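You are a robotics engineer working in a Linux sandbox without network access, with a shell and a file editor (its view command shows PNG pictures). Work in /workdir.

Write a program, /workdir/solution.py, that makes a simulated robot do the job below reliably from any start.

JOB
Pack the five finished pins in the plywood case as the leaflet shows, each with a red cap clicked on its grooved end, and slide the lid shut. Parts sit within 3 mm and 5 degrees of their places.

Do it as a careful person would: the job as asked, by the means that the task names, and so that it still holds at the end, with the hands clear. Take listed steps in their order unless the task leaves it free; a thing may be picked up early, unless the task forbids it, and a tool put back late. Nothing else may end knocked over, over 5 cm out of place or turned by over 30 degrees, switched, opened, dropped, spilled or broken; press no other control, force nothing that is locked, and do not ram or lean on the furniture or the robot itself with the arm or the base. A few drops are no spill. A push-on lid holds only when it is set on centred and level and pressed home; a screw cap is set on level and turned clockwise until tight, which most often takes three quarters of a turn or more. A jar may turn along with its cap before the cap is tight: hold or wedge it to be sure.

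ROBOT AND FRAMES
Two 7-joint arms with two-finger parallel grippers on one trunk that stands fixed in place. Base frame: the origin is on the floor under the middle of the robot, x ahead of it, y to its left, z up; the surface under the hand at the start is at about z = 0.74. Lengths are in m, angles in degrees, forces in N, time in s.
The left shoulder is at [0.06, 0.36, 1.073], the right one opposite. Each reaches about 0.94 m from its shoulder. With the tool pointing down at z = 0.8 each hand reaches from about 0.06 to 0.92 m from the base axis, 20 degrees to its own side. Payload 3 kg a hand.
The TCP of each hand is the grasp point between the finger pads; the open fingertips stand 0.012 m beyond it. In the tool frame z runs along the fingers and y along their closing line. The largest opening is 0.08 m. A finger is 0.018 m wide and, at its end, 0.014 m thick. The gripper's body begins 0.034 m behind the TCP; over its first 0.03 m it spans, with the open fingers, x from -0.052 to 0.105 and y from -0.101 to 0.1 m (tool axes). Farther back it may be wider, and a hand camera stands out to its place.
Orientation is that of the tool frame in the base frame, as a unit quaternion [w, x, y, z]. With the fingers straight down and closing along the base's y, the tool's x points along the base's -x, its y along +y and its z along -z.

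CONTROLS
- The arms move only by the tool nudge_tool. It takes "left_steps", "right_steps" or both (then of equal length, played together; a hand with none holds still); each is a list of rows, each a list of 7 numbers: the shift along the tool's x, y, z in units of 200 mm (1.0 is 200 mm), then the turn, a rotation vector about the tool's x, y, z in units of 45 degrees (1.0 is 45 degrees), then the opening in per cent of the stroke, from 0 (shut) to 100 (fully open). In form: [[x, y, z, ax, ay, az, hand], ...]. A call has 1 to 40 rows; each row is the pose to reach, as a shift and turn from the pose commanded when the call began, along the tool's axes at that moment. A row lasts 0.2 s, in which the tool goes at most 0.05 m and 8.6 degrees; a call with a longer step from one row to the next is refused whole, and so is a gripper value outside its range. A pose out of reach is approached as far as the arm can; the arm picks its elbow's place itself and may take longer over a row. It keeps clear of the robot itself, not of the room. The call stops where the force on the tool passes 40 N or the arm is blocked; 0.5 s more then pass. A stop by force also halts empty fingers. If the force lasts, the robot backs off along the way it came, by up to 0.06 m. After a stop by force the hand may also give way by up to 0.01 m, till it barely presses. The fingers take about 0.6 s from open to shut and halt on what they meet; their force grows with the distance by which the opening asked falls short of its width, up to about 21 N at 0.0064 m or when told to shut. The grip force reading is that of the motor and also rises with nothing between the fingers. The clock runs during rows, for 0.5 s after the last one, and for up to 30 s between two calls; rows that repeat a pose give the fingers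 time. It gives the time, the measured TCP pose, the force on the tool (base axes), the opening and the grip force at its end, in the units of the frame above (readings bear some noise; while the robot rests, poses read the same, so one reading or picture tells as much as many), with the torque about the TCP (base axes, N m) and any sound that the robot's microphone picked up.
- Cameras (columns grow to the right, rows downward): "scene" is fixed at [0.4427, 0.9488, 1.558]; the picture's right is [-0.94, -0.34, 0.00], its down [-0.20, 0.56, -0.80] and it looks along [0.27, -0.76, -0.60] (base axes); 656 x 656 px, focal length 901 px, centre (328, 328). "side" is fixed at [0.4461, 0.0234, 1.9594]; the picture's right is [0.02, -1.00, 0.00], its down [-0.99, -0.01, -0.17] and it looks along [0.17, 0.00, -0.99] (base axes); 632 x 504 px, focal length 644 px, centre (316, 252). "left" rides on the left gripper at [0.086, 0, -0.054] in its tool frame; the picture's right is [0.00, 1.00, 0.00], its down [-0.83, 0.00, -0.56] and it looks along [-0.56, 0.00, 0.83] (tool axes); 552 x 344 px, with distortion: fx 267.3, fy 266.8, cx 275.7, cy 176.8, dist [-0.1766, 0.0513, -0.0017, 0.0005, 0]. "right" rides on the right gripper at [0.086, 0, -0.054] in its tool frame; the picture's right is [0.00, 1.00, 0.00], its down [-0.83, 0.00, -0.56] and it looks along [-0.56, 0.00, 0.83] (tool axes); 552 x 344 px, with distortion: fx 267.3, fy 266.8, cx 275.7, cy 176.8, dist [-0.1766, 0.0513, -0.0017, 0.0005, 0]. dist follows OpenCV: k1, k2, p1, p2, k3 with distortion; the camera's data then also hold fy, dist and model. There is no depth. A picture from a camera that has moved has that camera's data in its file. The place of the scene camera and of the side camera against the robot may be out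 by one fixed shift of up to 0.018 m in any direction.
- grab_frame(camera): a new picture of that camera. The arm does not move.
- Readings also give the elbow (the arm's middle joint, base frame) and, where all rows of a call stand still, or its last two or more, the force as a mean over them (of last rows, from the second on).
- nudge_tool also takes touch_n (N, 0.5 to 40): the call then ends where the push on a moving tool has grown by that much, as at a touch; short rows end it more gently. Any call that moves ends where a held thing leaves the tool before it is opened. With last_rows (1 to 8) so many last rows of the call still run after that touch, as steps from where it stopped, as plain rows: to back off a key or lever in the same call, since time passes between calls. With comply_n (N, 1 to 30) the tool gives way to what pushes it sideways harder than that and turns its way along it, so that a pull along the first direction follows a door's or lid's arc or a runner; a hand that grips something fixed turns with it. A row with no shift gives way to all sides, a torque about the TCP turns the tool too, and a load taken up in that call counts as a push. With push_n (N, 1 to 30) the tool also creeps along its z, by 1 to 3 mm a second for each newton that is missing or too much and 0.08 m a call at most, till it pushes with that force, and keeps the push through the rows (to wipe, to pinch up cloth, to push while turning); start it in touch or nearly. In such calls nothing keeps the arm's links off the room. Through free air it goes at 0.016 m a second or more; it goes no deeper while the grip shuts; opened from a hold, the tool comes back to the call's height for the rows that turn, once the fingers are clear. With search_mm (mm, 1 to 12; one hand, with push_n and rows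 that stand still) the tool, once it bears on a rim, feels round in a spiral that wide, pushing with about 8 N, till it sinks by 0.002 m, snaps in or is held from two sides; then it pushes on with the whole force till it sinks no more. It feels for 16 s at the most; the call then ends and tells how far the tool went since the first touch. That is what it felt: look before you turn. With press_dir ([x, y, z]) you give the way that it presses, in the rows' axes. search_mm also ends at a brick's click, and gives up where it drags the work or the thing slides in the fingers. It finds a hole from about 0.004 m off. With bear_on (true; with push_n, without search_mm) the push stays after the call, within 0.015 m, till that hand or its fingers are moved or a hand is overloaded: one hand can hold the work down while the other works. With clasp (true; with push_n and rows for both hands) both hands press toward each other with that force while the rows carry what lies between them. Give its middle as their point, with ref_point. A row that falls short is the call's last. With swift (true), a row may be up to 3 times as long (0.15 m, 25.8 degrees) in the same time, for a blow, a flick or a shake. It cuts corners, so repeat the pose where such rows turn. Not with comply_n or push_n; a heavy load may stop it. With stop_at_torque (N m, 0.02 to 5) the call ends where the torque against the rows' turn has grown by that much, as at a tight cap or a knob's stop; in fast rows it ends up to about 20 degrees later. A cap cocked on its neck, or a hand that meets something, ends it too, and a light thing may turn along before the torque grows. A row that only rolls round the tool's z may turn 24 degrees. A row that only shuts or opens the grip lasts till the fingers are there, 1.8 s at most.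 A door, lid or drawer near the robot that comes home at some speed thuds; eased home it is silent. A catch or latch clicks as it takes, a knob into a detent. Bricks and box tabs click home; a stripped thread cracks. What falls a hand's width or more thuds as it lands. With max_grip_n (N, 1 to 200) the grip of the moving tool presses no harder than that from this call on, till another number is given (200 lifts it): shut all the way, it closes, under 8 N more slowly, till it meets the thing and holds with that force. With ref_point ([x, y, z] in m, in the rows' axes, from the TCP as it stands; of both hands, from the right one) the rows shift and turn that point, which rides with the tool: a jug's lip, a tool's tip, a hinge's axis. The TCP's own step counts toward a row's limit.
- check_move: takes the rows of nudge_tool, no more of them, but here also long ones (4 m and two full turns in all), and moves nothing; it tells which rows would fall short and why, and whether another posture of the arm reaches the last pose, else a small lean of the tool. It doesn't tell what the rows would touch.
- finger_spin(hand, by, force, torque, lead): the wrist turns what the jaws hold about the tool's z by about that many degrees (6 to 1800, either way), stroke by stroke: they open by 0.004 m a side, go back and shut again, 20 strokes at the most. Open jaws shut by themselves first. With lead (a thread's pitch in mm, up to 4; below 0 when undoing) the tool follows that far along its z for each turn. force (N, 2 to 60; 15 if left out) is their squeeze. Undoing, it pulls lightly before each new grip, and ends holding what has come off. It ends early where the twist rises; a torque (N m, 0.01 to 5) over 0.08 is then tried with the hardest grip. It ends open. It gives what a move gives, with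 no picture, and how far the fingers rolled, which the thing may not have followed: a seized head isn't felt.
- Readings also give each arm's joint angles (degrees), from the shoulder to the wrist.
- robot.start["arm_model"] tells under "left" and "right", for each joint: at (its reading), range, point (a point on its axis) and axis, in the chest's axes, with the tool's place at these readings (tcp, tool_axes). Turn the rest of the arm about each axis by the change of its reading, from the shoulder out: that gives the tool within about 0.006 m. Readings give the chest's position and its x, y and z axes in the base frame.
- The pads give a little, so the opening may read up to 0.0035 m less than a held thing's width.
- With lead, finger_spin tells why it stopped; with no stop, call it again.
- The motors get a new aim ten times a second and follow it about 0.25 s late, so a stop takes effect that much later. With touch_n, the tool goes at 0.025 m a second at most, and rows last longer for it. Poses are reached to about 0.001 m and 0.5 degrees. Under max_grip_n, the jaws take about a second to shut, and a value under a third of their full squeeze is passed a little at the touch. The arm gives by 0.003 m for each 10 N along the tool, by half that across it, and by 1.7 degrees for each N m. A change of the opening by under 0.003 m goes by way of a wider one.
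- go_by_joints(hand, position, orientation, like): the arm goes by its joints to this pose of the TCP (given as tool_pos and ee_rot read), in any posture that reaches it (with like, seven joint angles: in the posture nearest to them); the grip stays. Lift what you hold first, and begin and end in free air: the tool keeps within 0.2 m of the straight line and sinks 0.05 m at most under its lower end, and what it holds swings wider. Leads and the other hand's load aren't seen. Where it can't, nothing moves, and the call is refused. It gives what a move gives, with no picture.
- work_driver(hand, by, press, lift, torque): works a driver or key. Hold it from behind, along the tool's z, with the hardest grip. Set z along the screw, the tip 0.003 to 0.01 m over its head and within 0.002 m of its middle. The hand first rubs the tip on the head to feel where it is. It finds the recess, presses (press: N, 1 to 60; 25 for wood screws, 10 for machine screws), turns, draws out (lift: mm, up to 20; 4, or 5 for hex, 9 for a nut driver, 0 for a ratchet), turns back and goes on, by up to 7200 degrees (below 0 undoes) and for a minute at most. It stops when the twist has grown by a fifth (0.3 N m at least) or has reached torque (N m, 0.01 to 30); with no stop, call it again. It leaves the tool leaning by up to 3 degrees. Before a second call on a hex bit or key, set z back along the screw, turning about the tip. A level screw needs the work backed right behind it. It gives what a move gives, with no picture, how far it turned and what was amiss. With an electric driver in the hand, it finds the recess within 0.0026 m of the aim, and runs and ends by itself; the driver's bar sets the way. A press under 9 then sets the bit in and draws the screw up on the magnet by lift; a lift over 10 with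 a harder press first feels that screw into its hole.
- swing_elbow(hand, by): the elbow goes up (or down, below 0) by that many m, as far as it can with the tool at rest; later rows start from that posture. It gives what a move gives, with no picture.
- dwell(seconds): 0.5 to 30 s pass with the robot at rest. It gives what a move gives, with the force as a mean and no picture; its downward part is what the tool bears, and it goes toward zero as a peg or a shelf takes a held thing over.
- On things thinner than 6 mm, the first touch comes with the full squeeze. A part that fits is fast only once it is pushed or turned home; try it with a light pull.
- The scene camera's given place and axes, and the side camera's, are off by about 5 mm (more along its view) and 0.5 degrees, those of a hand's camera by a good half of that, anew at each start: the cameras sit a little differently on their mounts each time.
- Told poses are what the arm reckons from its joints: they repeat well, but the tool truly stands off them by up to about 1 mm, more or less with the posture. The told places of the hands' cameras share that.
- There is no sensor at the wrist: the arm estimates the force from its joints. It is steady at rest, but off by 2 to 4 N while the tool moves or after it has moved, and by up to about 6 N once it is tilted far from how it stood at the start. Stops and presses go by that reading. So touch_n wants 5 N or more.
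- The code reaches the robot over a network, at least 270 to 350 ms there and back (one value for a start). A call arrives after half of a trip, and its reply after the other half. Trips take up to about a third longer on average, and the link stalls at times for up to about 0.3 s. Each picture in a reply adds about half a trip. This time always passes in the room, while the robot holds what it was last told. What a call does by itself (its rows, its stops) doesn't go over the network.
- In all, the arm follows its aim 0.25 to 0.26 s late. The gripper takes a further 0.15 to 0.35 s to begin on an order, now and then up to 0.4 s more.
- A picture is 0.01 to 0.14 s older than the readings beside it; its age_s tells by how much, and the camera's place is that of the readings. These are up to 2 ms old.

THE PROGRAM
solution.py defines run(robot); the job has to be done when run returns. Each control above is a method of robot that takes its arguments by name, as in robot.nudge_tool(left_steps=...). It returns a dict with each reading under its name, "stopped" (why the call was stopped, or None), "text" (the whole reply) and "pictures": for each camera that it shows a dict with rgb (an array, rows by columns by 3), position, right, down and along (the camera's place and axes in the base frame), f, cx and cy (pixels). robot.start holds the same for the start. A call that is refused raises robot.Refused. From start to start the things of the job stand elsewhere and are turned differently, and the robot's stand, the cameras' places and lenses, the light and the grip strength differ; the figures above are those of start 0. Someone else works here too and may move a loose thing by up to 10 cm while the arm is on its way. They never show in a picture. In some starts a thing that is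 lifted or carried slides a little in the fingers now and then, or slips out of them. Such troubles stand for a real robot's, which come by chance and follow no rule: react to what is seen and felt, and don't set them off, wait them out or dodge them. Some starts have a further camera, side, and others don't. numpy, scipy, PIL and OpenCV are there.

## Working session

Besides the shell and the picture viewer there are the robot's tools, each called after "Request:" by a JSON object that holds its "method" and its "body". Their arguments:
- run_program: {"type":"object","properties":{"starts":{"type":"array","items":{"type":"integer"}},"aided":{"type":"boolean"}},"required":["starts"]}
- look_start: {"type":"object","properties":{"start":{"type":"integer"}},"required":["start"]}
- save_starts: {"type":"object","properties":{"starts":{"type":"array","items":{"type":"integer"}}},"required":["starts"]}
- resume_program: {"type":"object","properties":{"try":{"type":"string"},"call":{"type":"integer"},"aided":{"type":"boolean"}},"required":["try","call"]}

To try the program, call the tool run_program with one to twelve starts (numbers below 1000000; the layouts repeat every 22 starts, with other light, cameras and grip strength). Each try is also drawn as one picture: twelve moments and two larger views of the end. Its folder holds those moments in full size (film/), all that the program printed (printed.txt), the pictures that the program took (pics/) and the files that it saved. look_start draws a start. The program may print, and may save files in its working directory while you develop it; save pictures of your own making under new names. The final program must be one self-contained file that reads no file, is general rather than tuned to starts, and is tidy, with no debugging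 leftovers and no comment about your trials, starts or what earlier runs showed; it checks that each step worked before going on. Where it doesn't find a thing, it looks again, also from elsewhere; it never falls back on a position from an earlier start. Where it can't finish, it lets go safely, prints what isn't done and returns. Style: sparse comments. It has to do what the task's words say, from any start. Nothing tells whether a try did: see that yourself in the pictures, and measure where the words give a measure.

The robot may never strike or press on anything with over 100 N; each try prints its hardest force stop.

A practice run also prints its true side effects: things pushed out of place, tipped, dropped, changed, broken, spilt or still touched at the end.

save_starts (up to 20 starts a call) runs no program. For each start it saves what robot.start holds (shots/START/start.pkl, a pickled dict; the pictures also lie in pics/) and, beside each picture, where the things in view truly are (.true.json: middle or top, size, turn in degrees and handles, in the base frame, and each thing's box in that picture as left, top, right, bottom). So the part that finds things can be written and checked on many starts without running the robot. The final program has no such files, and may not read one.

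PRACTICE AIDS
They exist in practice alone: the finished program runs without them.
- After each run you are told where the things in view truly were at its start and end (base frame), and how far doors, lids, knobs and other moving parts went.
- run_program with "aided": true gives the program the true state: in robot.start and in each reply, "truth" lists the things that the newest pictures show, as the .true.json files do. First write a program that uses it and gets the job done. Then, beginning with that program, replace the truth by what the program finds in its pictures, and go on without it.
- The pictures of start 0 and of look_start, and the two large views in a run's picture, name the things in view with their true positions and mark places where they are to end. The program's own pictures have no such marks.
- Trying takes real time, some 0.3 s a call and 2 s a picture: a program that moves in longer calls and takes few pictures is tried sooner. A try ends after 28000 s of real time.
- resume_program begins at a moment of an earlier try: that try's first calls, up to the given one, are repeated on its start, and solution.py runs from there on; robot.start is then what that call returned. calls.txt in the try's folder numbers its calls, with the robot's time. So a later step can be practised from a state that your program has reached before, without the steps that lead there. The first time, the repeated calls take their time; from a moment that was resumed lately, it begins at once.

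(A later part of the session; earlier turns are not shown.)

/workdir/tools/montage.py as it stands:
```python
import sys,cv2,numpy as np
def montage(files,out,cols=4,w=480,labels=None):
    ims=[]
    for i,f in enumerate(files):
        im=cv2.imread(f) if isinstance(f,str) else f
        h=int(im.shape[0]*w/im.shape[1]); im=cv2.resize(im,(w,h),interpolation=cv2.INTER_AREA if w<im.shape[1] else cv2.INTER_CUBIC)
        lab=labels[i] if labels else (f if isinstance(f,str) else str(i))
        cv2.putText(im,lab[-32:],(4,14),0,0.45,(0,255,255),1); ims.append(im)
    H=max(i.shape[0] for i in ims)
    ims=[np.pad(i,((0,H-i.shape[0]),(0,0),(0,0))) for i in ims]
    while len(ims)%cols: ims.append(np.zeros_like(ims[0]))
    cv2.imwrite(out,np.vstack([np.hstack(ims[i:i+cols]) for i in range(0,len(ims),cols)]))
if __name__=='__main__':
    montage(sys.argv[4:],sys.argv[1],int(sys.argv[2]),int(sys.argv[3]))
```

```bash
cd /workdir && cat src/d_search.py src/e_arm.py src/f_bench.py src/g_plans.py
```

```text
def table_colour(shot):
    points = grid(np.arange(550, 980, 10), np.arange(-450, 450, 10), [TABLE]).reshape(-1, 3)
    colours = sample(shot.log, shot.project(points[shot.sees(points)]))
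    redness = colours[:, 0] - colours[:, 1]
    return np.median(colours[redness <= np.percentile(redness, 60)], axis=0)


def ramp(values, low, high):
    return ((values - low) / (high - low)).clip(0, 1)


def tinted(shot, table, tint):
    """From 0 to 1: how far each pixel has that tint against the table's colour; 0.5 behind the fingers."""
    r, g, b = np.moveaxis(shot.log - table, -1, 0)
    red = ramp(r - g, 0.55, 0.75)
    image = {'red': red, 'wood': ramp(r - b, 0.25, 0.42) * (1 - red),
             'black': ramp(b - g + (r - g) / 2, 0.07, 0.17) * ramp(-g, -0.35, -0.1) * (1 - red)}[tint]
    image = np.ascontiguousarray(image, np.float32)
    for finger in shot.fingers:
        cv2.fillConvexPoly(image, cv2.convexHull(shot.project(apply(finger, FINGER_CORNERS)).astype(np.int32)), 0.5)
    return image


def rectangles(shot, image, size, middle, radius, yaws):
    """Poses at which a box of that size on the table would show as a patch of the image, best first."""
    n = int((radius + np.hypot(size[0], size[1]) / 2 + 12) / 2)
    axis = 2.0 * np.arange(-n, n + 1)
    levels = [sample(image, shot.project(grid(middle[0] + axis, middle[1] + axis, [TABLE + z])[:, :, 0]), outside=0.5)
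              for z in (0, size[2])]
    found = []
    for yaw in yaws:
        c, s = np.cos(np.radians(yaw)), np.sin(np.radians(yaw))
        warp = np.array([[c, s, n * (1 - c - s)], [-s, c, n * (1 - c + s)]])
        turned = [cv2.warpAffine(level, warp, level.shape, flags=cv2.WARP_INVERSE_MAP | 1) for level in levels]
        sides = []
        for k in (0, 1):
            window = (3, 2 * int(0.22 * size[1 - k]) + 1)[::2 * k - 1]
            strip = np.minimum(*[cv2.blur(level, window) for level in turned])
            inner, outer = round(size[k] / 4 - 2), round(size[k] / 4 + 2.5)
            sides += [np.roll(strip, way * inner, k) - np.roll(strip, way * outer, k) for way in (-1, 1)]
        merit = 0.7 * np.mean(sides, 0) + 0.3 * np.min(sides, 0)
        for i, j in np.argwhere((merit > 0.27) & (merit >= cv2.dilate(merit, np.ones((7, 7))))):
            x, y = c * axis[i] - s * axis[j], s * axis[i] + c * axis[j]
            if np.hypot(x, y) < radius:
                found.append((merit[i, j], middle[0] + x, middle[1] + y, yaw))
    poses = []
    for _, x, y, yaw in sorted(found, reverse=True):
        if not any(covers(pose, size, (x, y, TABLE), 6) for pose in poses):
            poses.append(on_table(x, y, yaw))
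    return poses


def covers(pose, size, points, margin):
    """Whether any of the points lies over a footprint grown by the margin."""
    return bool((np.abs(apply(inv(pose), points)[..., :2]) < np.array(size[:2]) / 2 + margin).all(-1).any())


Search = namedtuple('Search', 'tint size yaws least')
SEARCHES = {
    'case': Search('wood', (176, 190, 50), range(-56, 57, 4), 0.6),
    'lid': Search('wood', (167, 179, 4), range(-60, 61, 4), 0.65),
    'block': Search('wood', (70, 230, 32), range(-60, 61, 4), 0.6),
    'beech comb': Search('wood', (12, 169, 15), range(-90, 90, 3), 0.55),
    'black comb': Search('black', (12, 169, 17), range(-90, 90, 3), 0.58),
    'cap': Search('red', (15, 15, 18), (0,), 0.75),
}
ON_TABLE = (6, 6, 0, 0, 0, 4)


def find(shot, table, kind, middle, radius, others=()):
    """The things of a kind that stand on the table within the radius, best first."""
    search, found = SEARCHES[kind], []
    spans = (3, 3, 0, 0, 0, 0) if kind == 'cap' else (4, 5, 0, 0, 0, 2)
    give = ON_TABLE if kind != 'cap' else (6, 6, 0, 0, 0, 0)
    for guess in rectangles(shot, tinted(shot, table, search.tint), search.size, middle, radius, search.yaws)[:9]:
        place = guess[:3, 3]
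        if not (500 < place[0] < 1000) or any(covers(t.pose, SHAPES[t.kind].size, place, 3) for t in [*others, *found]):
            continue
        if shot.sees(apply(guess, SHAPES[kind].cloud), others).mean() < 0.6:
            continue
        thing = fit(shot, kind, guess, give, spans, others=others)
        if thing.score > search.least:
            found.append(thing)
    return sorted(found, key=lambda thing: -thing.score)


# ---------------------------------------------------------------- the arms

class Setback(Exception):
    """A step went wrong in a way that another attempt may mend."""


@dataclass
class Load:
    """What a hand holds: its pose in the tool's frame and its width between the fingers."""
    kind: str
    grip: np.ndarray
    width: float


HAND_BOXES = [((-24, -102, -50), (24, 102, -34)), ((-35, -104, -130), (35, 104, -50)), ((-53, -25, -130), (0, 25, -55)),
              ((0, -22, -130), (106, 22, -34)), ((-60, -60, -270), (60, 60, -130))]
FINGER_STEPS = [(15, -6, 12), (19, -12, -6), (23, -18, -12), (27, -34, -18)]
WRIST_BACK, WRIST_ASIDE, EASY_STRETCH, FULL_STRETCH = 207.0, 88.0, 692.0, 711.0


def clearance(tool, opening, points):
    """The least distance from the hand to the points."""
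    points = points[np.linalg.norm(points - apply(tool, (0, 0, -90)), axis=1) < 180]
    if not len(points):
        return np.inf
    boxes = HAND_BOXES + [((-9.5, low, z0), (9.5, low + thick, z1)) for thick, z0, z1 in FINGER_STEPS
                          for low in (opening / 2, -opening / 2 - thick)]
    low, high = np.moveaxis(np.array(boxes)[:, :, None], 1, 0)
    local = apply(inv(tool), points)
    beyond = np.maximum(low - local, local - high)
    return float((np.linalg.norm(beyond.clip(0), axis=2) + beyond.max(2).clip(None, 0)).min())


class Arm:
    def __init__(self, robot, side):
        self.robot, self.side, self.sign = robot, side, 1 if side == 'left' else -1
        self.model, self.chest = robot.start['arm_model'][side], shift(*1000 * np.array(robot.start['chest position']))
        self.chest[:3, :3] = np.array(robot.start['chest axes']).T
        self.shoulder = apply(self.chest, 1000 * np.array(self.model['point'][0]))
        self.mount, self.table, self.load, self.jaws = np.eye(4), None, None, 80.0
        self.read(robot.start)
        self.camera = inv(self.tool) @ Shot.told_pose(robot.start['pictures'].get(side) or self.picture())

    def read(self, reply):
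        w, x, y, z = reply[self.side + '_ee_rot']
        self.tool = shift(*1000 * np.array(reply[self.side + '_tool_pos']))
        self.tool[:3, :3] = Rotation.from_quat([x, y, z, w]).as_matrix()
        self.opening, self.joints = 1000 * reply[self.side + '_width'], np.array(reply[self.side + '_joint angles'])
        self.stopped, self.heard = reply.get('stopped'), str(reply.get('heard') or '')
        if self.load and self.opening < self.load.width - 3.5:
            kind, self.load = self.load.kind, None
            raise Setback(f'the {kind} left the fingers')

    def holding(self, pose):
        """The tool's pose that puts the load at a pose."""
        return pose @ inv(self.load.grip)

    def picture(self):
        return self.robot.grab_frame(camera=self.side)['pictures'][self.side]

    def look(self):
        picture = self.picture()
        self.tool = Shot.told_pose(picture) @ inv(self.camera)
        shot = Shot(picture, self.tool, self.opening, self.mount)
        if self.table is None:
            self.table = table_colour(shot)
        return shot

    def stretch(self, tool):
        """How far the wrist has to be from the shoulder for a pose."""
        x, y, z = apply(inv(tool), self.shoulder)
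        return float(np.hypot(np.hypot(x, y) - WRIST_ASIDE, z + WRIST_BACK))

    def play(self, steps, **options):
        rows = [[*map(float, step / [200, 200, 200, 45, 45, 45]), self.jaws / 0.8] for step in steps]
        self.read(self.robot.nudge_tool(**{self.side + '_steps': rows}, **options))

    def move(self, *poses, step=42.0, touch=None, **options):
        """Go straight through the poses. False if a touch that was felt for ended it."""
        path, last = [], self.tool
        for pose in poses:
            gap = untwist(inv(last) @ pose)
            count = int(max(np.linalg.norm(gap[:3]) / step, np.linalg.norm(gap[3:]) / 7.5)) + 1
            path += [blend(last, pose, (k + 1) / count) for k in range(count)]
            last = pose
        if touch:
            options['touch_n'] = touch
        else:
            path += [last] * 2
        while path:
            steps = [untwist(inv(self.tool) @ pose) for pose in path[:40]]
            count = next((k for k, s in enumerate(steps) if np.linalg.norm(s[3:]) > 160), len(steps))
            self.play(steps[:count], **options)
            if self.stopped and touch:
                return False
            miss = untwist(inv(self.tool) @ path[count - 1])
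            if self.stopped or np.linalg.norm(miss[:3]) > 7 or np.linalg.norm(miss[3:]) > 4:
                raise Setback(f'the {self.side} arm did not get there ({self.stopped})')
            path = path[count:]
        return True

    def settle(self, goal, within=0.3):
        for _ in range(4):
            miss = untwist(inv(self.tool) @ goal)
            if np.linalg.norm(miss[:2]) < within and abs(miss[2]) < 3 * within and np.abs(miss[3:]).max() < within:
                return
            self.move(goal, step=15)

    def set_jaws(self, opening):
        self.jaws = float(opening)
        if opening:
            self.load = None
        self.play([np.zeros(6)])

    def close_on(self, load):
        self.set_jaws(0)
        if abs(self.opening - load.width + 0.5) > 2:
            raise Setback(f'the fingers did not close on the {load.kind}')
        self.load = load

    def let_go(self, wider, back=40.0):
        self.set_jaws(self.opening + wider)
        self.move(self.tool @ shift(z=-15), self.tool @ shift(z=-back), step=20)

    def yaw_and_lean(self, tool):
        """A pose as a yaw within the wrist's range and a lean from pointing down."""
        up = -tool[:3, 2]
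        lean = unit(np.cross([0, 0, 1], up)) * np.degrees(np.arccos(up[2].clip(-1, 1)))
        middle = -60 * self.sign
        return (heading(turn(*-lean) @ tool @ DOWN) - middle + 180) % 360 - 180 + middle, lean

    def travel(self, goal, level):
        """Up to the level, across with the wrist turning the way it can, and down to the goal."""
        start, end = (pose[:3, 3].clip([-np.inf, -np.inf, level], None) for pose in (self.tool, goal))
        (yaw0, lean0), (yaw1, lean1) = self.yaw_and_lean(self.tool), self.yaw_and_lean(goal)
        parts = np.linspace(0, 1, int(abs(yaw1 - yaw0) / 60) + 2)
        across = [at(start + t * (end - start), turn(*lean0 + t * (lean1 - lean0)) @ turn(z=yaw0 + t * (yaw1 - yaw0)) @ DOWN)
                  for t in parts]
        self.move(*across[int(self.tool[2, 3] >= level):], goal)

    def forward(self, joints):
        pose = shift(*1000 * np.array(self.model['tcp']))
        pose[:3, :3] = np.array(self.model['tool_axes']).T
        for point, axis, change in list(zip(self.model['point'], self.model['axis'], joints - self.model['at']))[::-1]:
            hinge = shift(*1000 * np.array(point))
            pose = hinge @ turn(*change * unit(np.array(axis))) @ inv(hinge) @ pose
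        return self.chest @ pose

    def swing(self, goal, posture, hops=2):
        """Change the arm's posture by its joints, in hops along the straight way to the goal."""
        start, first = self.tool[:3, 3], self.joints
        for part in np.arange(1, hops + 1) / hops:
            like = first + part * (np.array(posture) - first)
            pose = goal if part == 1 else at(start + part * (goal[:3, 3] - start), self.forward(like))
            x, y, z, w = Rotation.from_matrix(pose[:3, :3]).as_quat()
            try:
                self.read(self.robot.go_by_joints(hand=self.side, position=(pose[:3, 3] / 1000).tolist(),
                                                  orientation=[w, x, y, z], like=like.tolist()))
            except self.robot.Refused as refusal:
                if hops > 4:
                    raise Setback(f'the {self.side} arm cannot change its posture ({refusal})') from None
                return self.swing(goal, posture, hops + 1)
            if self.stopped:
                raise Setback(f'the {self.side} arm did not get there ({self.stopped})')


# ---------------------------------------------------------------- what is where

KIT = {'case': 1, 'block': 1, 'lid': 1, 'beech comb': 2, 'black comb': 2, 'cap': 5}


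class Bench:
    """The things on the table, the pins left in the block and the parts packed in the case."""

    def __init__(self):
        self.standing, self.packed, self.stock = [], [], dict(KIT)
        self.holes, self.capped = list(HOLE_PITCH * np.arange(2, -3, -1)), False

    def all(self, kind):
        return [thing for thing in self.standing if thing.kind == kind]

    def one(self, kind):
        return self.all(kind)[0]

    def pins(self):
        return [Thing('capped pin' if self.capped and k == 0 else 'pin', block.pose @ shift(0, y, PIN_FOOT))
                for block in self.all('block') for k, y in enumerate(self.holes)]

    def around(self, thing=None):
        contents = [Thing(part.kind, case.pose @ part.pose) for case in self.all('case') for part in self.packed]
        return [other for other in self.standing if other is not thing] + self.pins() + contents

    def cloud(self, thing=None):
        return np.concatenate([np.zeros((0, 3))] + [other.cloud() for other in self.around(thing)])

    def lacks(self, kinds):
        return [kind for kind in kinds if len(self.all(kind)) < self.stock[kind]]

    def forget(self, kinds):
        self.standing = [thing for thing in self.standing if thing.kind not in kinds]

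    def collect(self, shot, table, kinds):
        for kind in self.lacks(kinds):
            found = find(shot, table, kind, (740, shot.pose[1, 3] / 2), 380, self.around())
            self.standing += found[:self.stock[kind] - len(self.all(kind))]

    def confirm(self, arm, thing, slack=4.0, shot=None):
        """Correct a thing's place by a picture; a Setback if it is not there or thereabouts."""
        shot, others, turns = shot or arm.look(), self.around(thing), thing.kind != 'cap'
        spans = (slack, slack, 0, 0, 0, turns * slack / 2)
        seen = fit(shot, thing.kind, thing.pose, (6, 6, 0, 0, 0, 4 * turns), spans, others=others)
        if seen.score < SEARCHES[thing.kind].least:
            others = [other for other in self.standing if other is not thing]
            seen = next(iter(find(shot, arm.table, thing.kind, thing.pose[:2, 3], 120, others)), None)
        if not seen:
            raise Setback(f'the {thing.kind} is not where it was')
        thing.pose = seen.pose

    def level(self, start, end):
        """A height at which a hand clears everything between two poses."""
        points = self.cloud()
        way = np.linspace(start[:2, 3], end[:2, 3], 12)
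        near = np.linalg.norm(points[:, None, :2] - way, axis=2).min(1) < 150
        return points[near, 2].max(initial=TABLE) + 60


# ---------------------------------------------------------------- plans

Grasp = namedtuple('Grasp', 'merit tool opening load')
WIDTHS = {'case': 8.75, 'lid': 16.0, 'beech comb': 12.0, 'black comb': 12.0, 'cap': 17.0, 'capped pin': 12.0}
SEATS = {'beech comb': FLOOR, 'black comb': 27.0}
NOTCHES = PITCH * np.array([2, -2, 1, -1, 0])
LID_SEAT = shift(INNER_X - 83.5, 0, LEDGE)
HOOK_DEPTH = 9.0
PIN_GRIP = shift(z=7) @ turn(y=90) @ shift(z=-82)


def across(arm, x, y, z):
    """The tool pointing down, closing along x, with its camera on the arm's own side."""
    return shift(x, y, z) @ turn(z=-90 * arm.sign) @ DOWN


def comb_hold(arm, kind, offset=PITCH / 2):
    return across(arm, 0, offset * arm.sign, SHAPES[kind].size[2] + 2)


def holds(arm, kind):
    """Ways to hold a thing: cost, the tool's pose on it before and after closing, opening."""
    if kind == 'cap':
        for yaw, lean, opening in product(range(-180, 61, 15), (0, 12, -12), (38, 27)):
            tool = shift(z=17) @ turn(z=yaw) @ turn(y=lean) @ DOWN
            yield abs(yaw + 15) / 60 + abs(lean) / 3 + 2 * (opening < 30), tool, tool, opening
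    elif kind == 'case':
        yield 0, across(arm, -83.6, 0, 48), across(arm, -83.6, 0, 48), 32
    elif kind == 'lid':
        yield 0, across(arm, HANDLE_X, 0, 20), across(arm, HANDLE_X, 0, 20), 40
    else:
        for offset, lean, opening in product((PITCH / 2, 1.5 * PITCH), (0, 4, 8), (32, 21)):
            tool = comb_hold(arm, kind, offset)
            leaning = shift(z=13) @ turn(y=-lean) @ shift(z=-13) @ tool
            yield offset / 6 + lean / 3 + 2 * (opening < 30), leaning, tool, opening


def best_grasp(arm, thing, obstacles):
    """The roomiest grasp in reach, or None."""
    grasps = []
    for cost, open_pose, shut_pose, opening in holds(arm, thing.kind):
        tool = thing.pose @ open_pose
        if arm.stretch(tool) <= EASY_STRETCH + 6:
            room = clearance(tool, opening, obstacles)
            if room > 1:
                load = Load(thing.kind, inv(shut_pose), WIDTHS[thing.kind])
                grasps.append(Grasp(min(room, 10) - cost, tool, opening, load))
    return max(grasps, key=lambda grasp: grasp.merit, default=None)


def pin_seat(y):
    return shift(-76, y, PIN_LEVEL) @ turn(y=90) @ turn(z=180)


def pin_release(y):
    """Where a pin is let go. By the walls the hand leans inward, and the pin rolls down the notch."""
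    outer = np.sign(y) * (abs(y) > 1.5 * PITCH)
    return shift(0, -3.5 * outer, 2 + 2 * abs(outer)) @ pin_seat(y) @ turn(z=18 * outer)


def work_tools(left, right):
    """The poses, in the case's frame, that ask most of each arm."""
    return ([(left, pin_release(y) @ inv(PIN_GRIP)) for y in NOTCHES[:4]]
            + [(arm, shift(SLOT_X, 0, SEATS[kind]) @ comb_hold(arm, kind))
               for arm, kind in ((left, 'black comb'), (right, 'beech comb'))])


def workable(bench, tools, pose, slack=0.0):
    if abs(heading(pose)) > 25 + slack or any(arm.stretch(pose @ tool) > EASY_STRETCH - 4 + slack for arm, tool in tools):
        return False
    pins = np.concatenate([np.zeros((0, 3))] + [pin.cloud() for pin in bench.pins()])
    return all(clearance(pose @ tool, 16, pins) >= 14 - slack for _, tool in tools)


def in_the_way(things, start, end):
    """The things that hinder the case's slide or would be boxed in by it."""
    size, way = SHAPES['case'].size, [slid(start, end, part) for part in (0.2, 0.4, 0.6, 0.8)]
    return [thing for thing in things if any(covers(pose, size, thing.cloud(), 6) for pose in way)
            or covers(end, size, thing.cloud(), 42 if thing.kind == 'cap' else 10)]


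def work_place(bench, tools):
    """Where both arms reach all of the case, and the things that have to make way."""
    case, best = bench.one('case'), (1e4, None, None)
    others = [thing for thing in bench.standing if thing is not case]
    places = [on_table(*place) for place in product(range(630, 731, 10), range(-120, 61, 10), range(-24, 25, 6))]
    efforts = [np.abs(untwist(inv(pose) @ case.pose)) @ [0.25, 0.5, 0, 0, 0, 1.5] for pose in places]
    for effort, pose in sorted(zip(efforts, places), key=lambda pair: pair[0]):
        if effort < best[0] and workable(bench, tools, pose):
            blockers = in_the_way(others, case.pose, pose)
            cost = effort + sum({'block': 1e4, 'lid': 200}.get(thing.kind, 60) for thing in blockers)
            best = min(best, (cost, pose, blockers), key=lambda plan: plan[0])
    if best[1] is None:
        raise Setback('there is no room for the case within reach')
    return best[1:]


def free_spot(bench, arm, thing, case_goal):
    """A place for a thing, out of the case's way, from which it can be taken again."""
    case, size, others = bench.one('case'), SHAPES[thing.kind].size, bench.cloud(thing)
    obstacles = np.r_[others, Thing('case', case_goal).cloud()]
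    yaws = (0,) if thing.kind == 'cap' else (0, -20, 20, -40, 40)
    spots = [on_table(x, arm.sign * y, yaw) for x in range(560, 831, 15) for y in range(60, 481, 15) for yaw in yaws]
    for margin in (30, 15):
        for spot in sorted(spots, key=lambda spot: apart(spot, thing.pose) + abs(heading(spot))):
            there = Thing(thing.kind, spot)
            if (not covers(spot, size, obstacles, margin) and there.cloud()[:, 0].min() > 545
                    and not in_the_way([there], case.pose, case_goal)):
                hold = arm.holding(spot)
                if arm.stretch(hold) < EASY_STRETCH and clearance(hold, 38, obstacles) > 5:
                    return spot
    raise Setback(f'there is no room for the {thing.kind}')


def hook(comb, along, skew, pitch, gap=0.0):
    """Open fingers swung forward, their tips behind a comb's top edge; with a skew, only the farther one."""
    behind = 6 + gap + HOOK_DEPTH * np.tan(np.radians(pitch)) * np.cos(np.radians(skew))
    tip = shift(behind, along, SHAPES[comb.kind].size[2] - HOOK_DEPTH)
    return comb.pose @ tip @ pitched(skew, pitch) @ shift(9, -40 * np.sign(skew), -12)


def best_hook(arm, comb, obstacles):
    ways = [*product((0, -16, 16, -28, 28), [0], (30, 36, 42, 48)), *product((-16, 16, -48, 48), (-26, 26, -36, 36), (42, 48, 54))]
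    plans = []
    for along, skew, pitch in ways:
        tool = hook(comb, along, skew, pitch, 3)
        if arm.stretch(tool) <= FULL_STRETCH and clearance(tool, 80, obstacles) > 0.5:
            strain = max(0.0, arm.stretch(tool) - EASY_STRETCH)
            plans.append((strain + abs(along) / 6 + abs(skew) / 2 + pitch / 10, along, skew, pitch))
    if not plans:
        raise Setback(f'the {comb.kind} is out of reach')
    return min(plans)[1:]


def rake_goal(arm, comb, along, obstacles):
    """A near place on the robot's side of a comb where it can be grasped."""
    best = (-np.inf, None)
    for x, y, yaw in product(range(10, 161, 5), (0, -20, 20), (0, -8, 8, -16, 16)):
        cost = x / 15 + abs(y) / 20 + abs(yaw) / 10
        if max(abs(y), abs(yaw)) > x / 3 or 8 - cost < best[0]:
            continue
        there = Thing(comb.kind, shift(-x, y) @ comb.pose @ turn(z=yaw))
        grasp = best_grasp(arm, Thing(comb.kind, shift(x=4) @ there.pose), obstacles)
        if (grasp and not covers(there.pose, SHAPES[comb.kind].size, obstacles, 4) and best_grasp(arm, there, obstacles)
                and clearance(hook(there, along, 0, 30), 80, obstacles) > 3):
            best = max(best, (grasp.merit - cost, there.pose), key=lambda plan: plan[0])
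    if best[1] is None:
        raise Setback(f'there is no room for the {comb.kind} within reach')
    return best[1]
```

```bash
cd /workdir && cat src/h_job.py; cat dev/debug.py; cat tools/see.py tools/tr.sh tools/ed.py
```

```text
# ---------------------------------------------------------------- the job

# Hand poses for looking: x, y toward the arm's own side, height, yaw toward that side.
CASE_VIEWS = [(660, 20, 290, 0), (740, 110, 230, 75), (790, 150, 230, 145)]
TABLE_VIEWS = [(800, 330, 260, 90), (545, 240, 280, 0), (660, 20, 290, 0), (760, 260, 290, 10), (600, 330, 260, 90),
               (700, 400, 300, 50), (700, 200, 260, 150)]
SIDE_POSTURE, LAYING_POSTURE = (-35, 55, 40, 105, 135, 50, -25), (22, 60, 13, 70, -15, 51, -142)
SWING_LEVEL = TABLE + 290


class Job:
    def __init__(self, robot):
        self.left, self.right, self.bench = Arm(robot, 'left'), Arm(robot, 'right'), Bench()
        self.sides = {self.right: ('case', 'lid', 'beech comb'), self.left: ('block', 'black comb', 'cap')}
        self.tools, self.home = work_tools(self.left, self.right), None

    def steps(self):
        yield 'find the parts', self.find_parts
        for slot in (SLOT_X, -SLOT_X):
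            yield 'put in a beech comb', lambda: self.pack_comb(self.right, 'beech comb', slot)
        for notch in NOTCHES:
            yield 'cap a pin', self.cap_pin
            yield 'put in a pin', lambda: self.pack_pin(notch)
        for slot in (SLOT_X, -SLOT_X):
            yield 'put in a black comb', lambda: self.pack_comb(self.left, 'black comb', slot)
        yield 'slide the lid shut', self.shut_lid

    def attempt(self, step):
        for tries in range(6):
            try:
                if tries:
                    self.regroup()
                return step()
            except Setback as setback:
                print(f'Setback: {setback}.')
        raise Setback('too many setbacks')

    # ------------------------------------------------------------ moving and looking

    def park(self, arm):
        goal = on_table(450, 450 * arm.sign) @ shift(z=310) @ DOWN
        if apart(arm.tool, goal) > 10:
            arm.travel(goal, TABLE + 280)

    def clear_for(self, arm):
        self.park(self.left if arm is self.right else self.right)

    def go(self, arm, goal):
        self.clear_for(arm)
        arm.travel(goal, self.bench.level(arm.tool, goal))

    def view(self, arm, x, y, height, yaw):
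        self.clear_for(arm)
        if not arm.load:
            arm.jaws = 80.0
        arm.travel(on_table(x, arm.sign * y, -arm.sign * yaw) @ shift(z=height) @ DOWN, TABLE + 225)
        return arm.look()

    def calibrate(self, arm):
        arm.mount = np.eye(4)
        shots = [self.view(arm, *view) for view in CASE_VIEWS]
        for shot in shots:
            for seen in find(shot, arm.table, 'case', (760, 0), 300)[:1]:
                mount, case, scatter = calibrate(shots, seen.pose)
                if case.score > 0.65 and scatter < 0.6:
                    arm.mount = mount
                    self.bench.forget(['case'])
                    self.bench.standing.append(case)
                    return
        raise Setback('the case is not plain to see')

    def survey(self, arm, kinds):
        self.bench.forget(kinds)
        for view in TABLE_VIEWS:
            if self.bench.lacks(kinds):
                self.bench.collect(self.view(arm, *view), arm.table, kinds)
        for kind in self.bench.lacks(kinds):
            raise Setback(f'a {kind} is not to be seen')

    def find_parts(self):
        for arm in (self.left, self.right):
            self.calibrate(arm)
            self.survey(arm, [kind for kind in self.sides[arm] if kind != 'case'])
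        self.home = self.bench.one('case').pose

    def regroup(self):
        """Draw back and see anew where everything is."""
        for arm in (self.left, self.right):
            if not arm.load and arm.jaws == 0:
                arm.set_jaws(arm.opening + 6)
            arm.move(raised(arm.tool, max(0, TABLE + 200 - arm.tool[2, 3])))
            self.upright(arm)
        if self.home is not None:
            self.bench.forget(KIT)
            for arm in (self.right, self.left):
                self.survey(arm, self.sides[arm])

    def upright(self, arm):
        if arm.tool[2, 2] > -0.5:
            arm.move(raised(arm.tool, max(0, SWING_LEVEL - arm.tool[2, 3])))
            arm.swing(at((690, 100, SWING_LEVEL), pitched(0, 0)), LAYING_POSTURE)

    def check_load(self, arm, shot, give, spans):
        """Measure how the load sits between the fingers."""
        load = arm.load
        seen = fit(shot, load.kind, arm.tool @ load.grip, give, spans, pivot=inv(load.grip)[:3, 3])
        if seen.score < 0.4:
            raise Setback(f'the {load.kind} is not to be seen in the fingers')
        load.grip = inv(arm.tool) @ seen.pose

    # ------------------------------------------------------------ taking and putting down

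    def grasp(self, arm, thing):
        """Look at a thing from just above it and close the fingers on it."""
        for _ in range(3):
            grasp = best_grasp(arm, thing, self.bench.cloud(thing))
            if not grasp:
                raise Setback(f'the {thing.kind} cannot be grasped where it is')
            before, arm.jaws = thing.pose, grasp.opening
            self.go(arm, grasp.tool @ shift(z=-50))
            self.bench.confirm(arm, thing, 6)
            if apart(before, thing.pose) < 4:
                break
        tool = thing.pose @ inv(before) @ grasp.tool
        arm.move(tool @ shift(z=-28))
        if not arm.move(tool, step=5, touch=10):
            raise Setback(f'the fingers met something by the {thing.kind}')
        arm.close_on(grasp.load)

    def take(self, arm, thing):
        self.grasp(arm, thing)
        self.bench.standing.remove(thing)
        self.bench.stock[thing.kind] -= 1
        arm.move(raised(arm.tool, 40), step=20)

    def fetch(self, arm, kind):
        if arm.load:
            return
        for _ in range(4):
            grasps = [(best_grasp(arm, thing, self.bench.cloud(thing)), thing) for thing in self.bench.all(kind)]
            if any(grasp for grasp, _ in grasps):
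                return self.take(arm, max(grasps, key=lambda pair: pair[0].merit if pair[0] else -np.inf)[1])
            if 'comb' in kind:
                self.rake(arm, min(self.bench.all(kind), key=lambda comb: comb.pose[0, 3]))
        raise Setback(f'no {kind} can be grasped')

    def put_down(self, arm, spot):
        kind = arm.load.kind
        self.go(arm, arm.holding(raised(spot, 15)))
        arm.move(arm.holding(spot), step=4, touch=8)
        arm.let_go(10)
        self.bench.standing.append(Thing(kind, spot))
        self.bench.stock[kind] += 1

    def rake(self, arm, comb):
        """Draw a comb that is out of reach nearer with the tips of the open fingers."""
        arm.jaws = 80.0
        self.go(arm, raised(hook(comb, *best_hook(arm, comb, self.bench.cloud())), 60))
        self.bench.confirm(arm, comb, 6)
        along, skew, pitch = best_hook(arm, comb, self.bench.cloud())
        start = hook(comb, along, skew, pitch, 3)
        arm.move(raised(start, 22))
        if not arm.move(start, step=5, touch=8):
            raise Setback(f'the fingers met something behind the {comb.kind}')
        if skew:
            arm.move(hook(comb, along, skew, pitch, -32), step=4, touch=20)
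            share = 32 / (1 + (along / 45) ** 2)
            comb.pose = comb.pose @ shift(x=-share) @ turn(z=np.degrees(share * along / 45 ** 2))
        else:
            goal = rake_goal(arm, comb, along, self.bench.cloud(comb))
            way = [hook(Thing(comb.kind, slid(comb.pose, goal, t)), along, 0, pitch + t * (30 - pitch)) for t in (0, 0.3, 0.6, 1)]
            arm.move(*way, step=5, touch=20)
            comb.pose = goal
        arm.move(shift(2, 0, 3) @ arm.tool, raised(arm.tool, 60), step=20)
        self.bench.confirm(arm, comb, 8)

    def bring_case(self):
        """Slide the case to where both arms reach all of it."""
        for _ in range(3):
            case = self.bench.one('case')
            if workable(self.bench, self.tools, case.pose, 8):
                return case
            goal, blockers = work_place(self.bench, self.tools)
            for thing in blockers:
                arm = self.left if thing.kind in self.sides[self.left] else self.right
                self.take(arm, thing)
                self.put_down(arm, free_spot(self.bench, arm, thing, goal))
            arm = self.left if self.right.load else self.right
            self.grasp(arm, case)
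            self.home = case.pose if not self.bench.packed else self.home
            arm.move(raised(arm.holding(goal), 0.5), step=12)
            arm.let_go(20)
            case.pose = goal
            arm.move(goal @ across(arm, -30, 0, 130))
            self.bench.confirm(arm, case, 12)
        raise Setback('the case does not stay within reach')

    # ------------------------------------------------------------ the leaflet's steps

    def check_packed(self, arm, kind, seat):
        """Look whether a part that was let go sits in its place."""
        case, shot, part = self.bench.one('case'), arm.look(), Thing(kind, seat)
        others = self.bench.around()
        self.bench.packed.append(part)
        self.bench.confirm(arm, case, 6, shot)
        if kind == 'capped pin':
            seen = fit(shot, kind, case.pose @ seat, (1, 2, 4, 1, 1, 0), (0, 0, 5, 0, 0, 0), (0, 0, 75), others)
        else:
            seen = fit(shot, kind, case.pose @ seat, (0.3, 0.7, 6, 4, 0.5, 0.2), (0, 0, 8, 6, 0, 0), others=others)

    def pack_comb(self, arm, kind, slot):
        case = self.bring_case()
        self.fetch(arm, kind)
        self.go(arm, arm.holding(case.pose @ shift(slot, 0, RIM + 25)))
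        shot = arm.look()
        self.check_load(arm, shot, (0.3, 4, 1, 3, 0.2, 0.2), (0, 4, 0, 3, 0, 0))
        self.bench.confirm(arm, case, shot=shot)

        def by_end(gap, height, tilt=0.0):
            end = shift(slot, arm.sign * (INNER_Y - gap), height) @ turn(x=-arm.sign * tilt)
            return arm.holding(case.pose @ end @ shift(y=-arm.sign * 84.5))

        # One end goes in first and keeps nudging its wall, so that the other clears rim and ledge.
        arm.move(by_end(5.5, RIM + 6, 8), step=15)
        arm.move(by_end(5.5, 42, 8), by_end(-0.3, 42, 8), by_end(-1.5, 42, 5), by_end(-2.5, 41.5, 2.5), by_end(-3.2, 41),
                 by_end(-2.6, 39), by_end(-2.6, SEATS[kind] - 3), step=3, touch=14)
        height = apply(arm.tool @ arm.load.grip, (0, 0, 0))[2] - TABLE
        if height > SEATS[kind] + 2.5:
            raise Setback(f'the {kind} does not go down in its slot')
        arm.let_go(8, 60)
        arm.move(raised(arm.tool, 40), case.pose @ shift(slot - 20, 0, 135) @ DOWN)
        self.check_packed(arm, kind, shift(slot, 0, SEATS[kind]))

    def cap_pin(self):
        arm, bench = self.left, self.bench
        self.fetch(arm, 'cap')
        block = bench.one('block')
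        facing = turn(z=heading(block.pose) - 15 - arm.yaw_and_lean(arm.holding(np.eye(4)))[0])
        pin = bench.pins()[0]

        def over_pin(height):
            return arm.holding(at(apply(pin.pose, (0, 0, PIN_LENGTH + height)), facing))

        self.go(arm, over_pin(24))
        shot = arm.look()
        bench.confirm(arm, block, shot=shot)
        self.check_load(arm, shot, (1.5, 1.5, 0.5, 1, 1, 0), None)
        pin = fit(shot, 'pin', bench.pins()[0].pose, (1, 1, 0, 1.5, 1.5, 0), (0, 0, 0, 2, 2, 0), others=[block])
        arm.move(over_pin(5), step=10)
        arm.settle(over_pin(5))
        arm.move(over_pin(-18), step=5, touch=12)
        if 'snap' not in arm.heard:
            raise Setback('the cap did not click')
        arm.let_go(10)
        bench.capped = True

    def side_pose(self, pin):
        obstacles = np.concatenate([t.cloud() for t in self.bench.around() if apart(t.pose, pin.pose) > 3 or t.kind == 'block'])
        tools = [at(pin.pose[:3, 3], turn(z=azimuth + 180)) @ inv(PIN_GRIP) for azimuth in (-50, -60, -40, -70, -30)]
        return max(tools, key=lambda tool: min(4, *[clearance(tool @ shift(z=-back), 36, obstacles) for back in (0, 45)]))

    def draw_pin(self):
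        """Take the capped pin out of the block from the side and turn it level."""
        arm, bench = self.left, self.bench
        ready = self.side_pose(bench.pins()[0]) @ shift(z=-45)
        arm.jaws = 36.0
        arm.move(raised(arm.tool, SWING_LEVEL - arm.tool[2, 3]))
        arm.swing(raised(ready, SWING_LEVEL - ready[2, 3]), SIDE_POSTURE)
        arm.move(ready)
        pin = fit(arm.look(), 'capped pin', bench.pins()[0].pose, (3, 3, 0.5, 1.5, 1.5, 0), (3, 3, 0, 0, 0, 0), others=bench.all('block'))
        tool = at(ready[:3, 3] + apply(pin.pose, (0, 0, 82)) - apply(bench.pins()[0].pose, (0, 0, 82)), ready) @ shift(z=45)
        arm.move(tool @ shift(z=-25))
        if not arm.move(tool, step=5, touch=10):
            raise Setback('the fingers met something by the pin')
        arm.close_on(Load('capped pin', PIN_GRIP, WIDTHS['capped pin']))
        arm.move(raised(arm.tool, 35), step=10)
        bench.holes, bench.capped = bench.holes[1:], False
        self.upright(arm)

    def pack_pin(self, notch):
        arm = self.left
        case = self.bring_case()
        if not arm.load:
            self.draw_pin()
        self.go(arm, arm.holding(case.pose @ raised(pin_release(notch), 65)))
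        shot = arm.look()
        self.check_load(arm, shot, (3, 0.3, 4, 0.2, 4, 0), (2, 0, 4, 0, 3, 0))
        self.bench.confirm(arm, case, shot=shot)
        release = arm.holding(case.pose @ pin_release(notch))
        arm.move(raised(release, 38), step=15)
        arm.settle(raised(release, 38), 0.5)
        if not arm.move(release, step=5, touch=8):
            raise Setback('the hand met something on the way into the case')
        arm.let_go(3.7, 65)
        self.check_packed(arm, 'capped pin', pin_seat(notch))

    def shut_lid(self):
        arm, bench = self.right, self.bench
        case = self.bring_case()
        self.fetch(arm, 'lid')

        def by_nose(x, height, dip=0.0):
            return arm.holding(case.pose @ shift(x, 0, LEDGE + height) @ turn(y=dip) @ shift(x=-83.5))

        self.go(arm, by_nose(150, 60))
        shot = arm.look()
        self.check_load(arm, shot, (0.3, 4, 2, 3, 2, 1), (0, 4, 0, 2, 2, 0))
        lid = Thing('lid', arm.tool @ arm.load.grip)
        bench.standing.append(lid)
        bench.confirm(arm, case, shot=shot)
        bench.standing.remove(lid)
        arm.move(by_nose(-83, 40), by_nose(-83, 10, 2))
        arm.move(by_nose(-83, -1, 2), step=4)
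        arm.move(by_nose(-68, -0.5, 2), by_nose(-55, 0.5), by_nose(INNER_X + 2, 0.5), step=5, touch=20)
        self.check_lid(arm)
        pushes = [slid(case.pose, self.home, part) for part in np.linspace(1, 0, 21)]
        back = next((pose for pose in pushes if arm.stretch(pose @ inv(case.pose) @ arm.tool) < EASY_STRETCH), case.pose)
        arm.move(back @ inv(case.pose) @ arm.tool, step=8)
        case.pose = back
        arm.let_go(16, 70)
        self.check_lid(arm)

    def check_lid(self, arm):
        case, shot = self.bench.one('case'), arm.look()
        self.bench.packed.append(Thing('lid', LID_SEAT))
        self.bench.confirm(arm, case, 6, shot)
        self.bench.packed.pop()
        lid = fit(shot, 'lid', case.pose @ LID_SEAT, (6, 1, 1, 0.5, 0.5, 0.5), (8, 0, 0, 0, 0, 0), others=[case])


def run(robot):
    job = Job(robot)
    steps = job.steps()
    for name, step in steps:
        try:
            job.attempt(step)
        except Setback:
            print('Not done: ' + ', '.join([name] + [later for later, _ in steps]) + '.')
            break
    for arm in (job.left, job.right):
        job.park(arm)


import pickle as _pk, sys as _sys, time as _time
np.set_printoptions(precision=1, suppress=True, linewidth=220)
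_LOG = []; _OUT = open('trace.txt', 'w'); _N = [0]
def _where(depth=2):
    f = _sys._getframe(depth); names = []
    while f and len(names) < 3:
        n = f.f_code.co_name
        if not n.startswith(('_', '<')) and n not in ('move', 'play', 'read', 'attempt'): names.append(n)
        f = f.f_back
    return '<'.join(names)
def note(*a):
    print(*a, file=_OUT); _OUT.flush()
def _show(p): return np.r_[p[:3, 3] - [0, 0, TABLE], untwist(p)[3:]]
_read, _look, _fit = Arm.read, Arm.look, fit
def _r(self, reply):
    _N[0] += 1
    try: _read(self, reply)
    finally:
        y, l = self.yaw_and_lean(self.tool)
        note('%3d %5.1f' % (_N[0] - 2, reply['time_s']), self.side[0], _where(), self.tool[:3, 3] - [0, 0, TABLE], 'yaw %.1f' % y, l[:2], 'w %.1f' % self.opening,
             'F', np.array(reply[self.side + '_contact_force']), 'q', *self.joints.round().astype(int), self.heard, (self.stopped or '')[:130])
def _l(self):
    before = self.tool; shot = _look(self); _N[0] += 1
    shot.number = _N[0] - 2
    _LOG.append(dict(n=shot.number, side=self.side, opening=self.opening, mount=self.mount, table=self.table, truth=_TRUTH[0], where=_where(), fits=[]))
    shot.entry = _LOG[-1]
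    note('%3d LOOK' % shot.number, self.side[0], _where(), 'drift', untwist(inv(before) @ self.tool)[:3])
    return shot
_TRUTH = [None]
def _p(self):
    r = self.robot.grab_frame(camera=self.side); _TRUTH[0] = r.get('truth'); return r['pictures'][self.side]
Arm.picture = _p
_NAMES = {'case': ('case', 29), 'lid': ('lid', 12), 'beech comb': ('beech', 10), 'black comb': ('black', 8.5), 'cap': ('cap', 9), 'pin': ('pin', 75), 'capped pin': ('pin', 75)}
def _true(t):
    if not _TRUTH[0] or t.kind not in _NAMES: return ''
    name, h = _NAMES[t.kind]; c = apply(t.pose, (0, 0, h))
    T = [o for o in _TRUTH[0] if name in o['name']]
    if not T: return ''
    o = min(T, key=lambda o: np.linalg.norm(1000 * np.array(o['centre']) - c))
    return 'ERR %s tilt %s' % (c - 1000 * np.array(o['centre']), o['tilt']) + ('' if 'pin' in t.kind or t.kind == 'cap' else ' yaw %.1f' % (heading(t.pose) - o['yaw'] - 90))
def fit(shot, kind, guess, *a, **k):
    t = _fit(shot, kind, guess, *a, **k)
    if hasattr(shot, 'entry'): shot.entry['fits'].append((t.kind, t.pose, t.score))
    note('      fit', _where(), kind, _show(t.pose), 'd', untwist(inv(guess) @ t.pose), '%.2f' % t.score, _true(t))
    return t
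Arm.read, Arm.look = _r, _l
_print = print
def print(*a, **k):
    if 'file' not in k: _print('[%d]' % (_N[0] - 2), *a); _print('#####', *a, file=_OUT)
    else: _print(*a, **k)
_run = run
def run(robot):
    try: _run(robot)
    finally: _pk.dump(_LOG, open('log.pkl', 'wb'))
from dev import *
ims=[]; k=int(os.environ.get('K',2))
for a in sys.argv[1:]:
    if not a.isdigit(): E={e['n']:e for e in run_shots('/workdir/runs/'+a)}; name=a; continue
    n=int(a); e=E[min(E,key=lambda m:abs(m-n))]; s=shot_of(e)
    im=draw(s,[] if os.environ.get('RAW') else [Thing(*f) for f in e['fits']],k); cv2.putText(im,name+' '+str(e['n']),(5,20),0,0.6,(0,255,255),2); ims.append(im)
tile(ims,'/workdir/view/a.png',int(os.environ.get('C',2)))
#!/bin/bash
# tr.sh rundir [from] [to] : compact trace
awk -v a=${2:-0} -v b=${3:-99999} '$1 ~ /^[0-9]+$/ {n=$1} n>=a && n<=b' $1/trace.txt | sed 's/  */ /g; s/<run//g; s/stopped in row/STOP/; s/\[ /[/g; s/-0\. /0 /g; s/\. / /g' | cut -c1-${W:-175}
def sub(f,a,b,c=1):
    f='/workdir/'+f; s=open(f).read(); assert a in s,(f,a); open(f,'w').write(s.replace(a,b,c))
def between(f,a,b,new):
    f='/workdir/'+f; s=open(f).read(); i=s.index(a); j=s.index(b,i) if b else len(s); open(f,'w').write(s[:i]+new+s[j:])
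```

```bash
cd /workdir && ls runs && for s in 1 9 10 17; do echo == $s; head -12 runs/013_start$s/printed.txt | cut -c1-160; done; cat tools/dev.py | head -70; cat tools/plan_test.py
```

```text
003_start12
004_start0
005_start0
006_start0
007_start0
008_start0
009_start0
010_start1
010_start13
010_start17
010_start20
010_start8
010_start9
011_start0
012_start0
013_start1
013_start10
013_start17
013_start9
== 1
[254] Setback: the left arm did not get there (None).
[264] Setback: the left arm did not get there (None).
[274] Setback: the left arm did not get there (None).
[284] Setback: the left arm did not get there (None).
[294] Setback: the left arm did not get there (None).
[304] Setback: the left arm did not get there (None).
[304] Not done: put in a black comb, slide the lid shut.
== 9
[271] Setback: the black comb is not where it was.
[282] Setback: the black comb is not where it was.
[293] Setback: the black comb is not where it was.
[304] Setback: the black comb is not where it was.
[315] Setback: the black comb is not where it was.
[326] Setback: the black comb is not where it was.
[326] Not done: put in a black comb, slide the lid shut.
== 10
[255] Setback: the black comb is not to be seen in the fingers.
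[265] Setback: the black comb is not to be seen in the fingers.
[275] Setback: the black comb is not to be seen in the fingers.
[285] Setback: the black comb is not to be seen in the fingers.
[295] Setback: the black comb is not to be seen in the fingers.
[305] Setback: the black comb is not to be seen in the fingers.
[305] Not done: put in a black comb, put in a black comb, slide the lid shut.
== 17
[170] Setback: the hand met something on the way into the case.
[189] Setback: the hand met something on the way into the case.
[207] Setback: the hand met something on the way into the case.
[318] Setback: the black comb is not where it was.
[329] Setback: the black comb is not where it was.
[340] Setback: the black comb is not where it was.
[351] Setback: the black comb is not where it was.
[362] Setback: the black comb is not where it was.
[373] Setback: the black comb is not where it was.
[373] Not done: put in a black comb, slide the lid shut.
import sys,json,glob,pickle,os,time
sys.path.insert(0,'/workdir/tools')
_src=''.join(open(f).read() for f in sorted(glob.glob('/workdir/src/[a-z]_*.py')))
exec(compile(_src,'solution','exec'))
from montage import montage
np.set_printoptions(precision=2,suppress=True,linewidth=200)
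NOM=np.eye(4); NOM[:3,3]=[86,0,-54]
def _nom():
    s=pickle.load(open('/workdir/shots/0/start.pkl','rb')); p=s['pictures']['right']
    tool=tpose(s,'right'); return inv(tool)@Shot(p,tool,80,np.eye(4)).told
def tpose(r,h):
    q=r[h+'_ee_rot']; T=shift(*1000*np.array(r[h+'_tool_pos'])); T[:3,:3]=Rotation.from_quat([*q[1:],q[0]]).as_matrix(); return T
NOM=_nom()
def shot_file(f,opening=80,mount=np.eye(4)):
    p=json.load(open(f.replace('.png','.json'))); p['rgb']=cv2.imread(f)[:,:,::-1].copy()
    return Shot(p,Shot.told_pose(p)@inv(NOM),opening,mount)
def shot_log(e,mount=np.eye(4)):
    t,h,x=e; return Shot(x['pictures'][h],tpose(x['reading'],h),1000*x['reading'][h+'_width'],mount)
def draw(shot,things,k=3,box=None,gamma=0.7,others=()):
    im=cv2.resize((255*(shot.lens['rgb'][:,:,::-1]/255.)**gamma).astype(np.uint8),None,fx=k,fy=k,interpolation=cv2.INTER_CUBIC)
    allp=[]
    for t in things:
        _,px,n,_,_=shot.outline(SHAPES[t.kind],t.pose,others); allp.append(px)
        for q in px: cv2.circle(im,tuple(int(z) for z in ((q+0.5)*k-0.5).round()),1 if k>2 else 0,(255,255,0),-1)
        if len(px) and box is None: cv2.putText(im,'%s %.2f'%(t.kind[:5],t.score),tuple(int(z) for z in px.min(0)*k),0,0.45,(0,255,255),1)
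    if box=='auto':
        a=np.concatenate(allp); box=[*np.maximum(a.min(0)-10,0).astype(int),*(a.max(0)+10).astype(int)]
    return im if box is None else im[box[1]*k:box[3]*k,box[0]*k:box[2]*k]
def show(p): return np.r_[p[:3,3]-[0,0,TABLE],untwist(p)[3:]]
def tile(ims,out,cols):
    H=max(i.shape[0] for i in ims);W=max(i.shape[1] for i in ims)
    ims=[np.pad(i,((0,H-i.shape[0]),(0,W-i.shape[1]),(0,0))) for i in ims]
    while len(ims)%cols: ims.append(np.zeros_like(ims[0]))
    cv2.imwrite(out,np.vstack([np.hstack(ims[i:i+cols]) for i in range(0,len(ims),cols)]))
def run_shots(d):
    L=pickle.load(open(d+'/log.pkl','rb')); fs=[f for f in sorted(glob.glob(d+'/pics/*.png'),key=lambda f:int(os.path.basename(f).split('_')[0])) if not os.path.basename(f).startswith('000')]
    fs=fs[len(fs)-len(L):] if len(fs)>=len(L) else fs
    out=[]
    for e,f in zip(L,fs):
        e=dict(e); e['file']=f; out.append(e)
    return out
def shot_of(e,mount=None): 
    s=shot_file(e['file'],e['opening'],e['mount'] if mount is None else mount); return s
NM={'plywood case':'case','sliding plywood lid':'lid','beech comb':'beech comb','black comb':'black comb','red end cap':'cap'}
def true_things(n):
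    from layouts import truth
    ts=truth(n%22); T=[Thing(NM[o['name']],on_table(1000*o['centre'][0],1000*o['centre'][1],o['yaw']+90),1) for o in ts if o['name'] in NM]
    P=[o for o in ts if 'pin' in o['name']]; T.append(Thing('block',on_table(*1000*np.mean([o['centre'][:2] for o in P],0),P[0]['yaw']+90),1))
    return T
from dev import *
import layouts
class R:
    start=pickle.load(open('/workdir/shots/0/start.pkl','rb'))
ims=[]
lean=lambda t:np.degrees(np.arccos(np.clip(-t[2,2],-1,1)))
for n in (map(int,sys.argv[1:]) if sys.argv[1:] else range(22)):
    t0=time.time()
    job=Job(R); b=job.bench; b.standing=true_things(n); case=b.one('case')
    try:
        goal,bl=work_place(b,job.tools)
    except Setback as e: print(n,e); continue
    out=f'{n} {show(case.pose)[[0,1,5]].round().astype(int)}->{show(goal)[[0,1,5]].round().astype(int)} {[t.kind for t in bl] or ""}'
    ex=[(apply(goal,loop((-88,88),(-95,95),0))/1000,(0,160,0))]
    for t in bl:
        arm=job.left if t.kind in job.sides[job.left] else job.right
        g=best_grasp(arm,t,b.cloud(t))
        if not g: out+=' NOGRASP'; continue
        out+=' %.0f '%g.merit
        arm.load=g.load; t.pose=free_spot(b,arm,t,goal); arm.load=None
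        s=SHAPES[t.kind].size/2; ex.append((apply(t.pose,loop((-s[0],s[0]),(-s[1],s[1]),0))/1000,(255,0,255)))
    case.pose=goal
    def combs(arm,kind):
        o=''
        for k in range(2):
          try:
            for _ in range(4):
                G=[(best_grasp(arm,t,b.cloud(t)),t) for t in b.all(kind)]
                if any(g for g,_ in G): break
                t=min(b.all(kind),key=lambda c:c.pose[0,3]); 
                al,sk,p=best_hook(arm,t,b.cloud()); o+=' [%d %d %d s%.0f'%(al,sk,p,arm.stretch(hook(t,al,sk,p,3)))
                if sk:
                    share = 32 / (1 + (al / 45) ** 2); gl=t.pose @ shift(x=-share) @ turn(z=np.degrees(share * al / 45 ** 2))
                else: gl=rake_goal(arm,t,al,b.cloud(t))
                o+=' d%.0f]'%apart(gl,t.pose); t.pose=gl
                ex.append((apply(t.pose,loop((-6,6),(-84,84),0))/1000,(255,0,255)))
            g,t=max(G,key=lambda p:p[0].merit if p[0] else -99); o+=' %.0f/l%.0f'%(g.merit,lean(g.tool)); b.standing.remove(t)
          except Setback as e: o+=' '+str(e).upper(); b.standing.remove(t)
        return o
    out+=combs(job.right,'beech comb')+' |'
    for k in range(5):
        G=[(best_grasp(job.left,t,b.cloud(t)),t) for t in b.all('cap')]
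        g,t=max(G,key=lambda p:p[0].merit if p[0] else -99); out+=' %.0f'%g.merit if g else ' NOCAP'; b.standing.remove(t)
        tool=job.side_pose(b.pins()[0]); ob=np.concatenate([t.cloud() for t in b.around() if apart(t.pose,b.pins()[0].pose)>3 or t.kind=='block'])
        az,c=np.degrees(np.arctan2(tool[1,2],tool[0,2])),min(clearance(tool@shift(z=-k),36,ob) for k in (0,45))
        if abs(az+50)>1 or c<4: out+='(%.0f,%.0f)'%(az,c)
        b.holes=b.holes[1:]
    out+=' |'+combs(job.left,'black comb')
    print(out,'%.0fs'%(time.time()-t0),flush=True); ims.append(layouts.draw(layouts.truth(n),extra=ex))
montage(ims,'/workdir/view/plans.png',4,500)
```

```bash
cd /workdir && K=2 C=2 ./py tools/see.py 013_start10 255 013_start1 243 013_start9 250 012_start0 255
```

```text
(no output)
```

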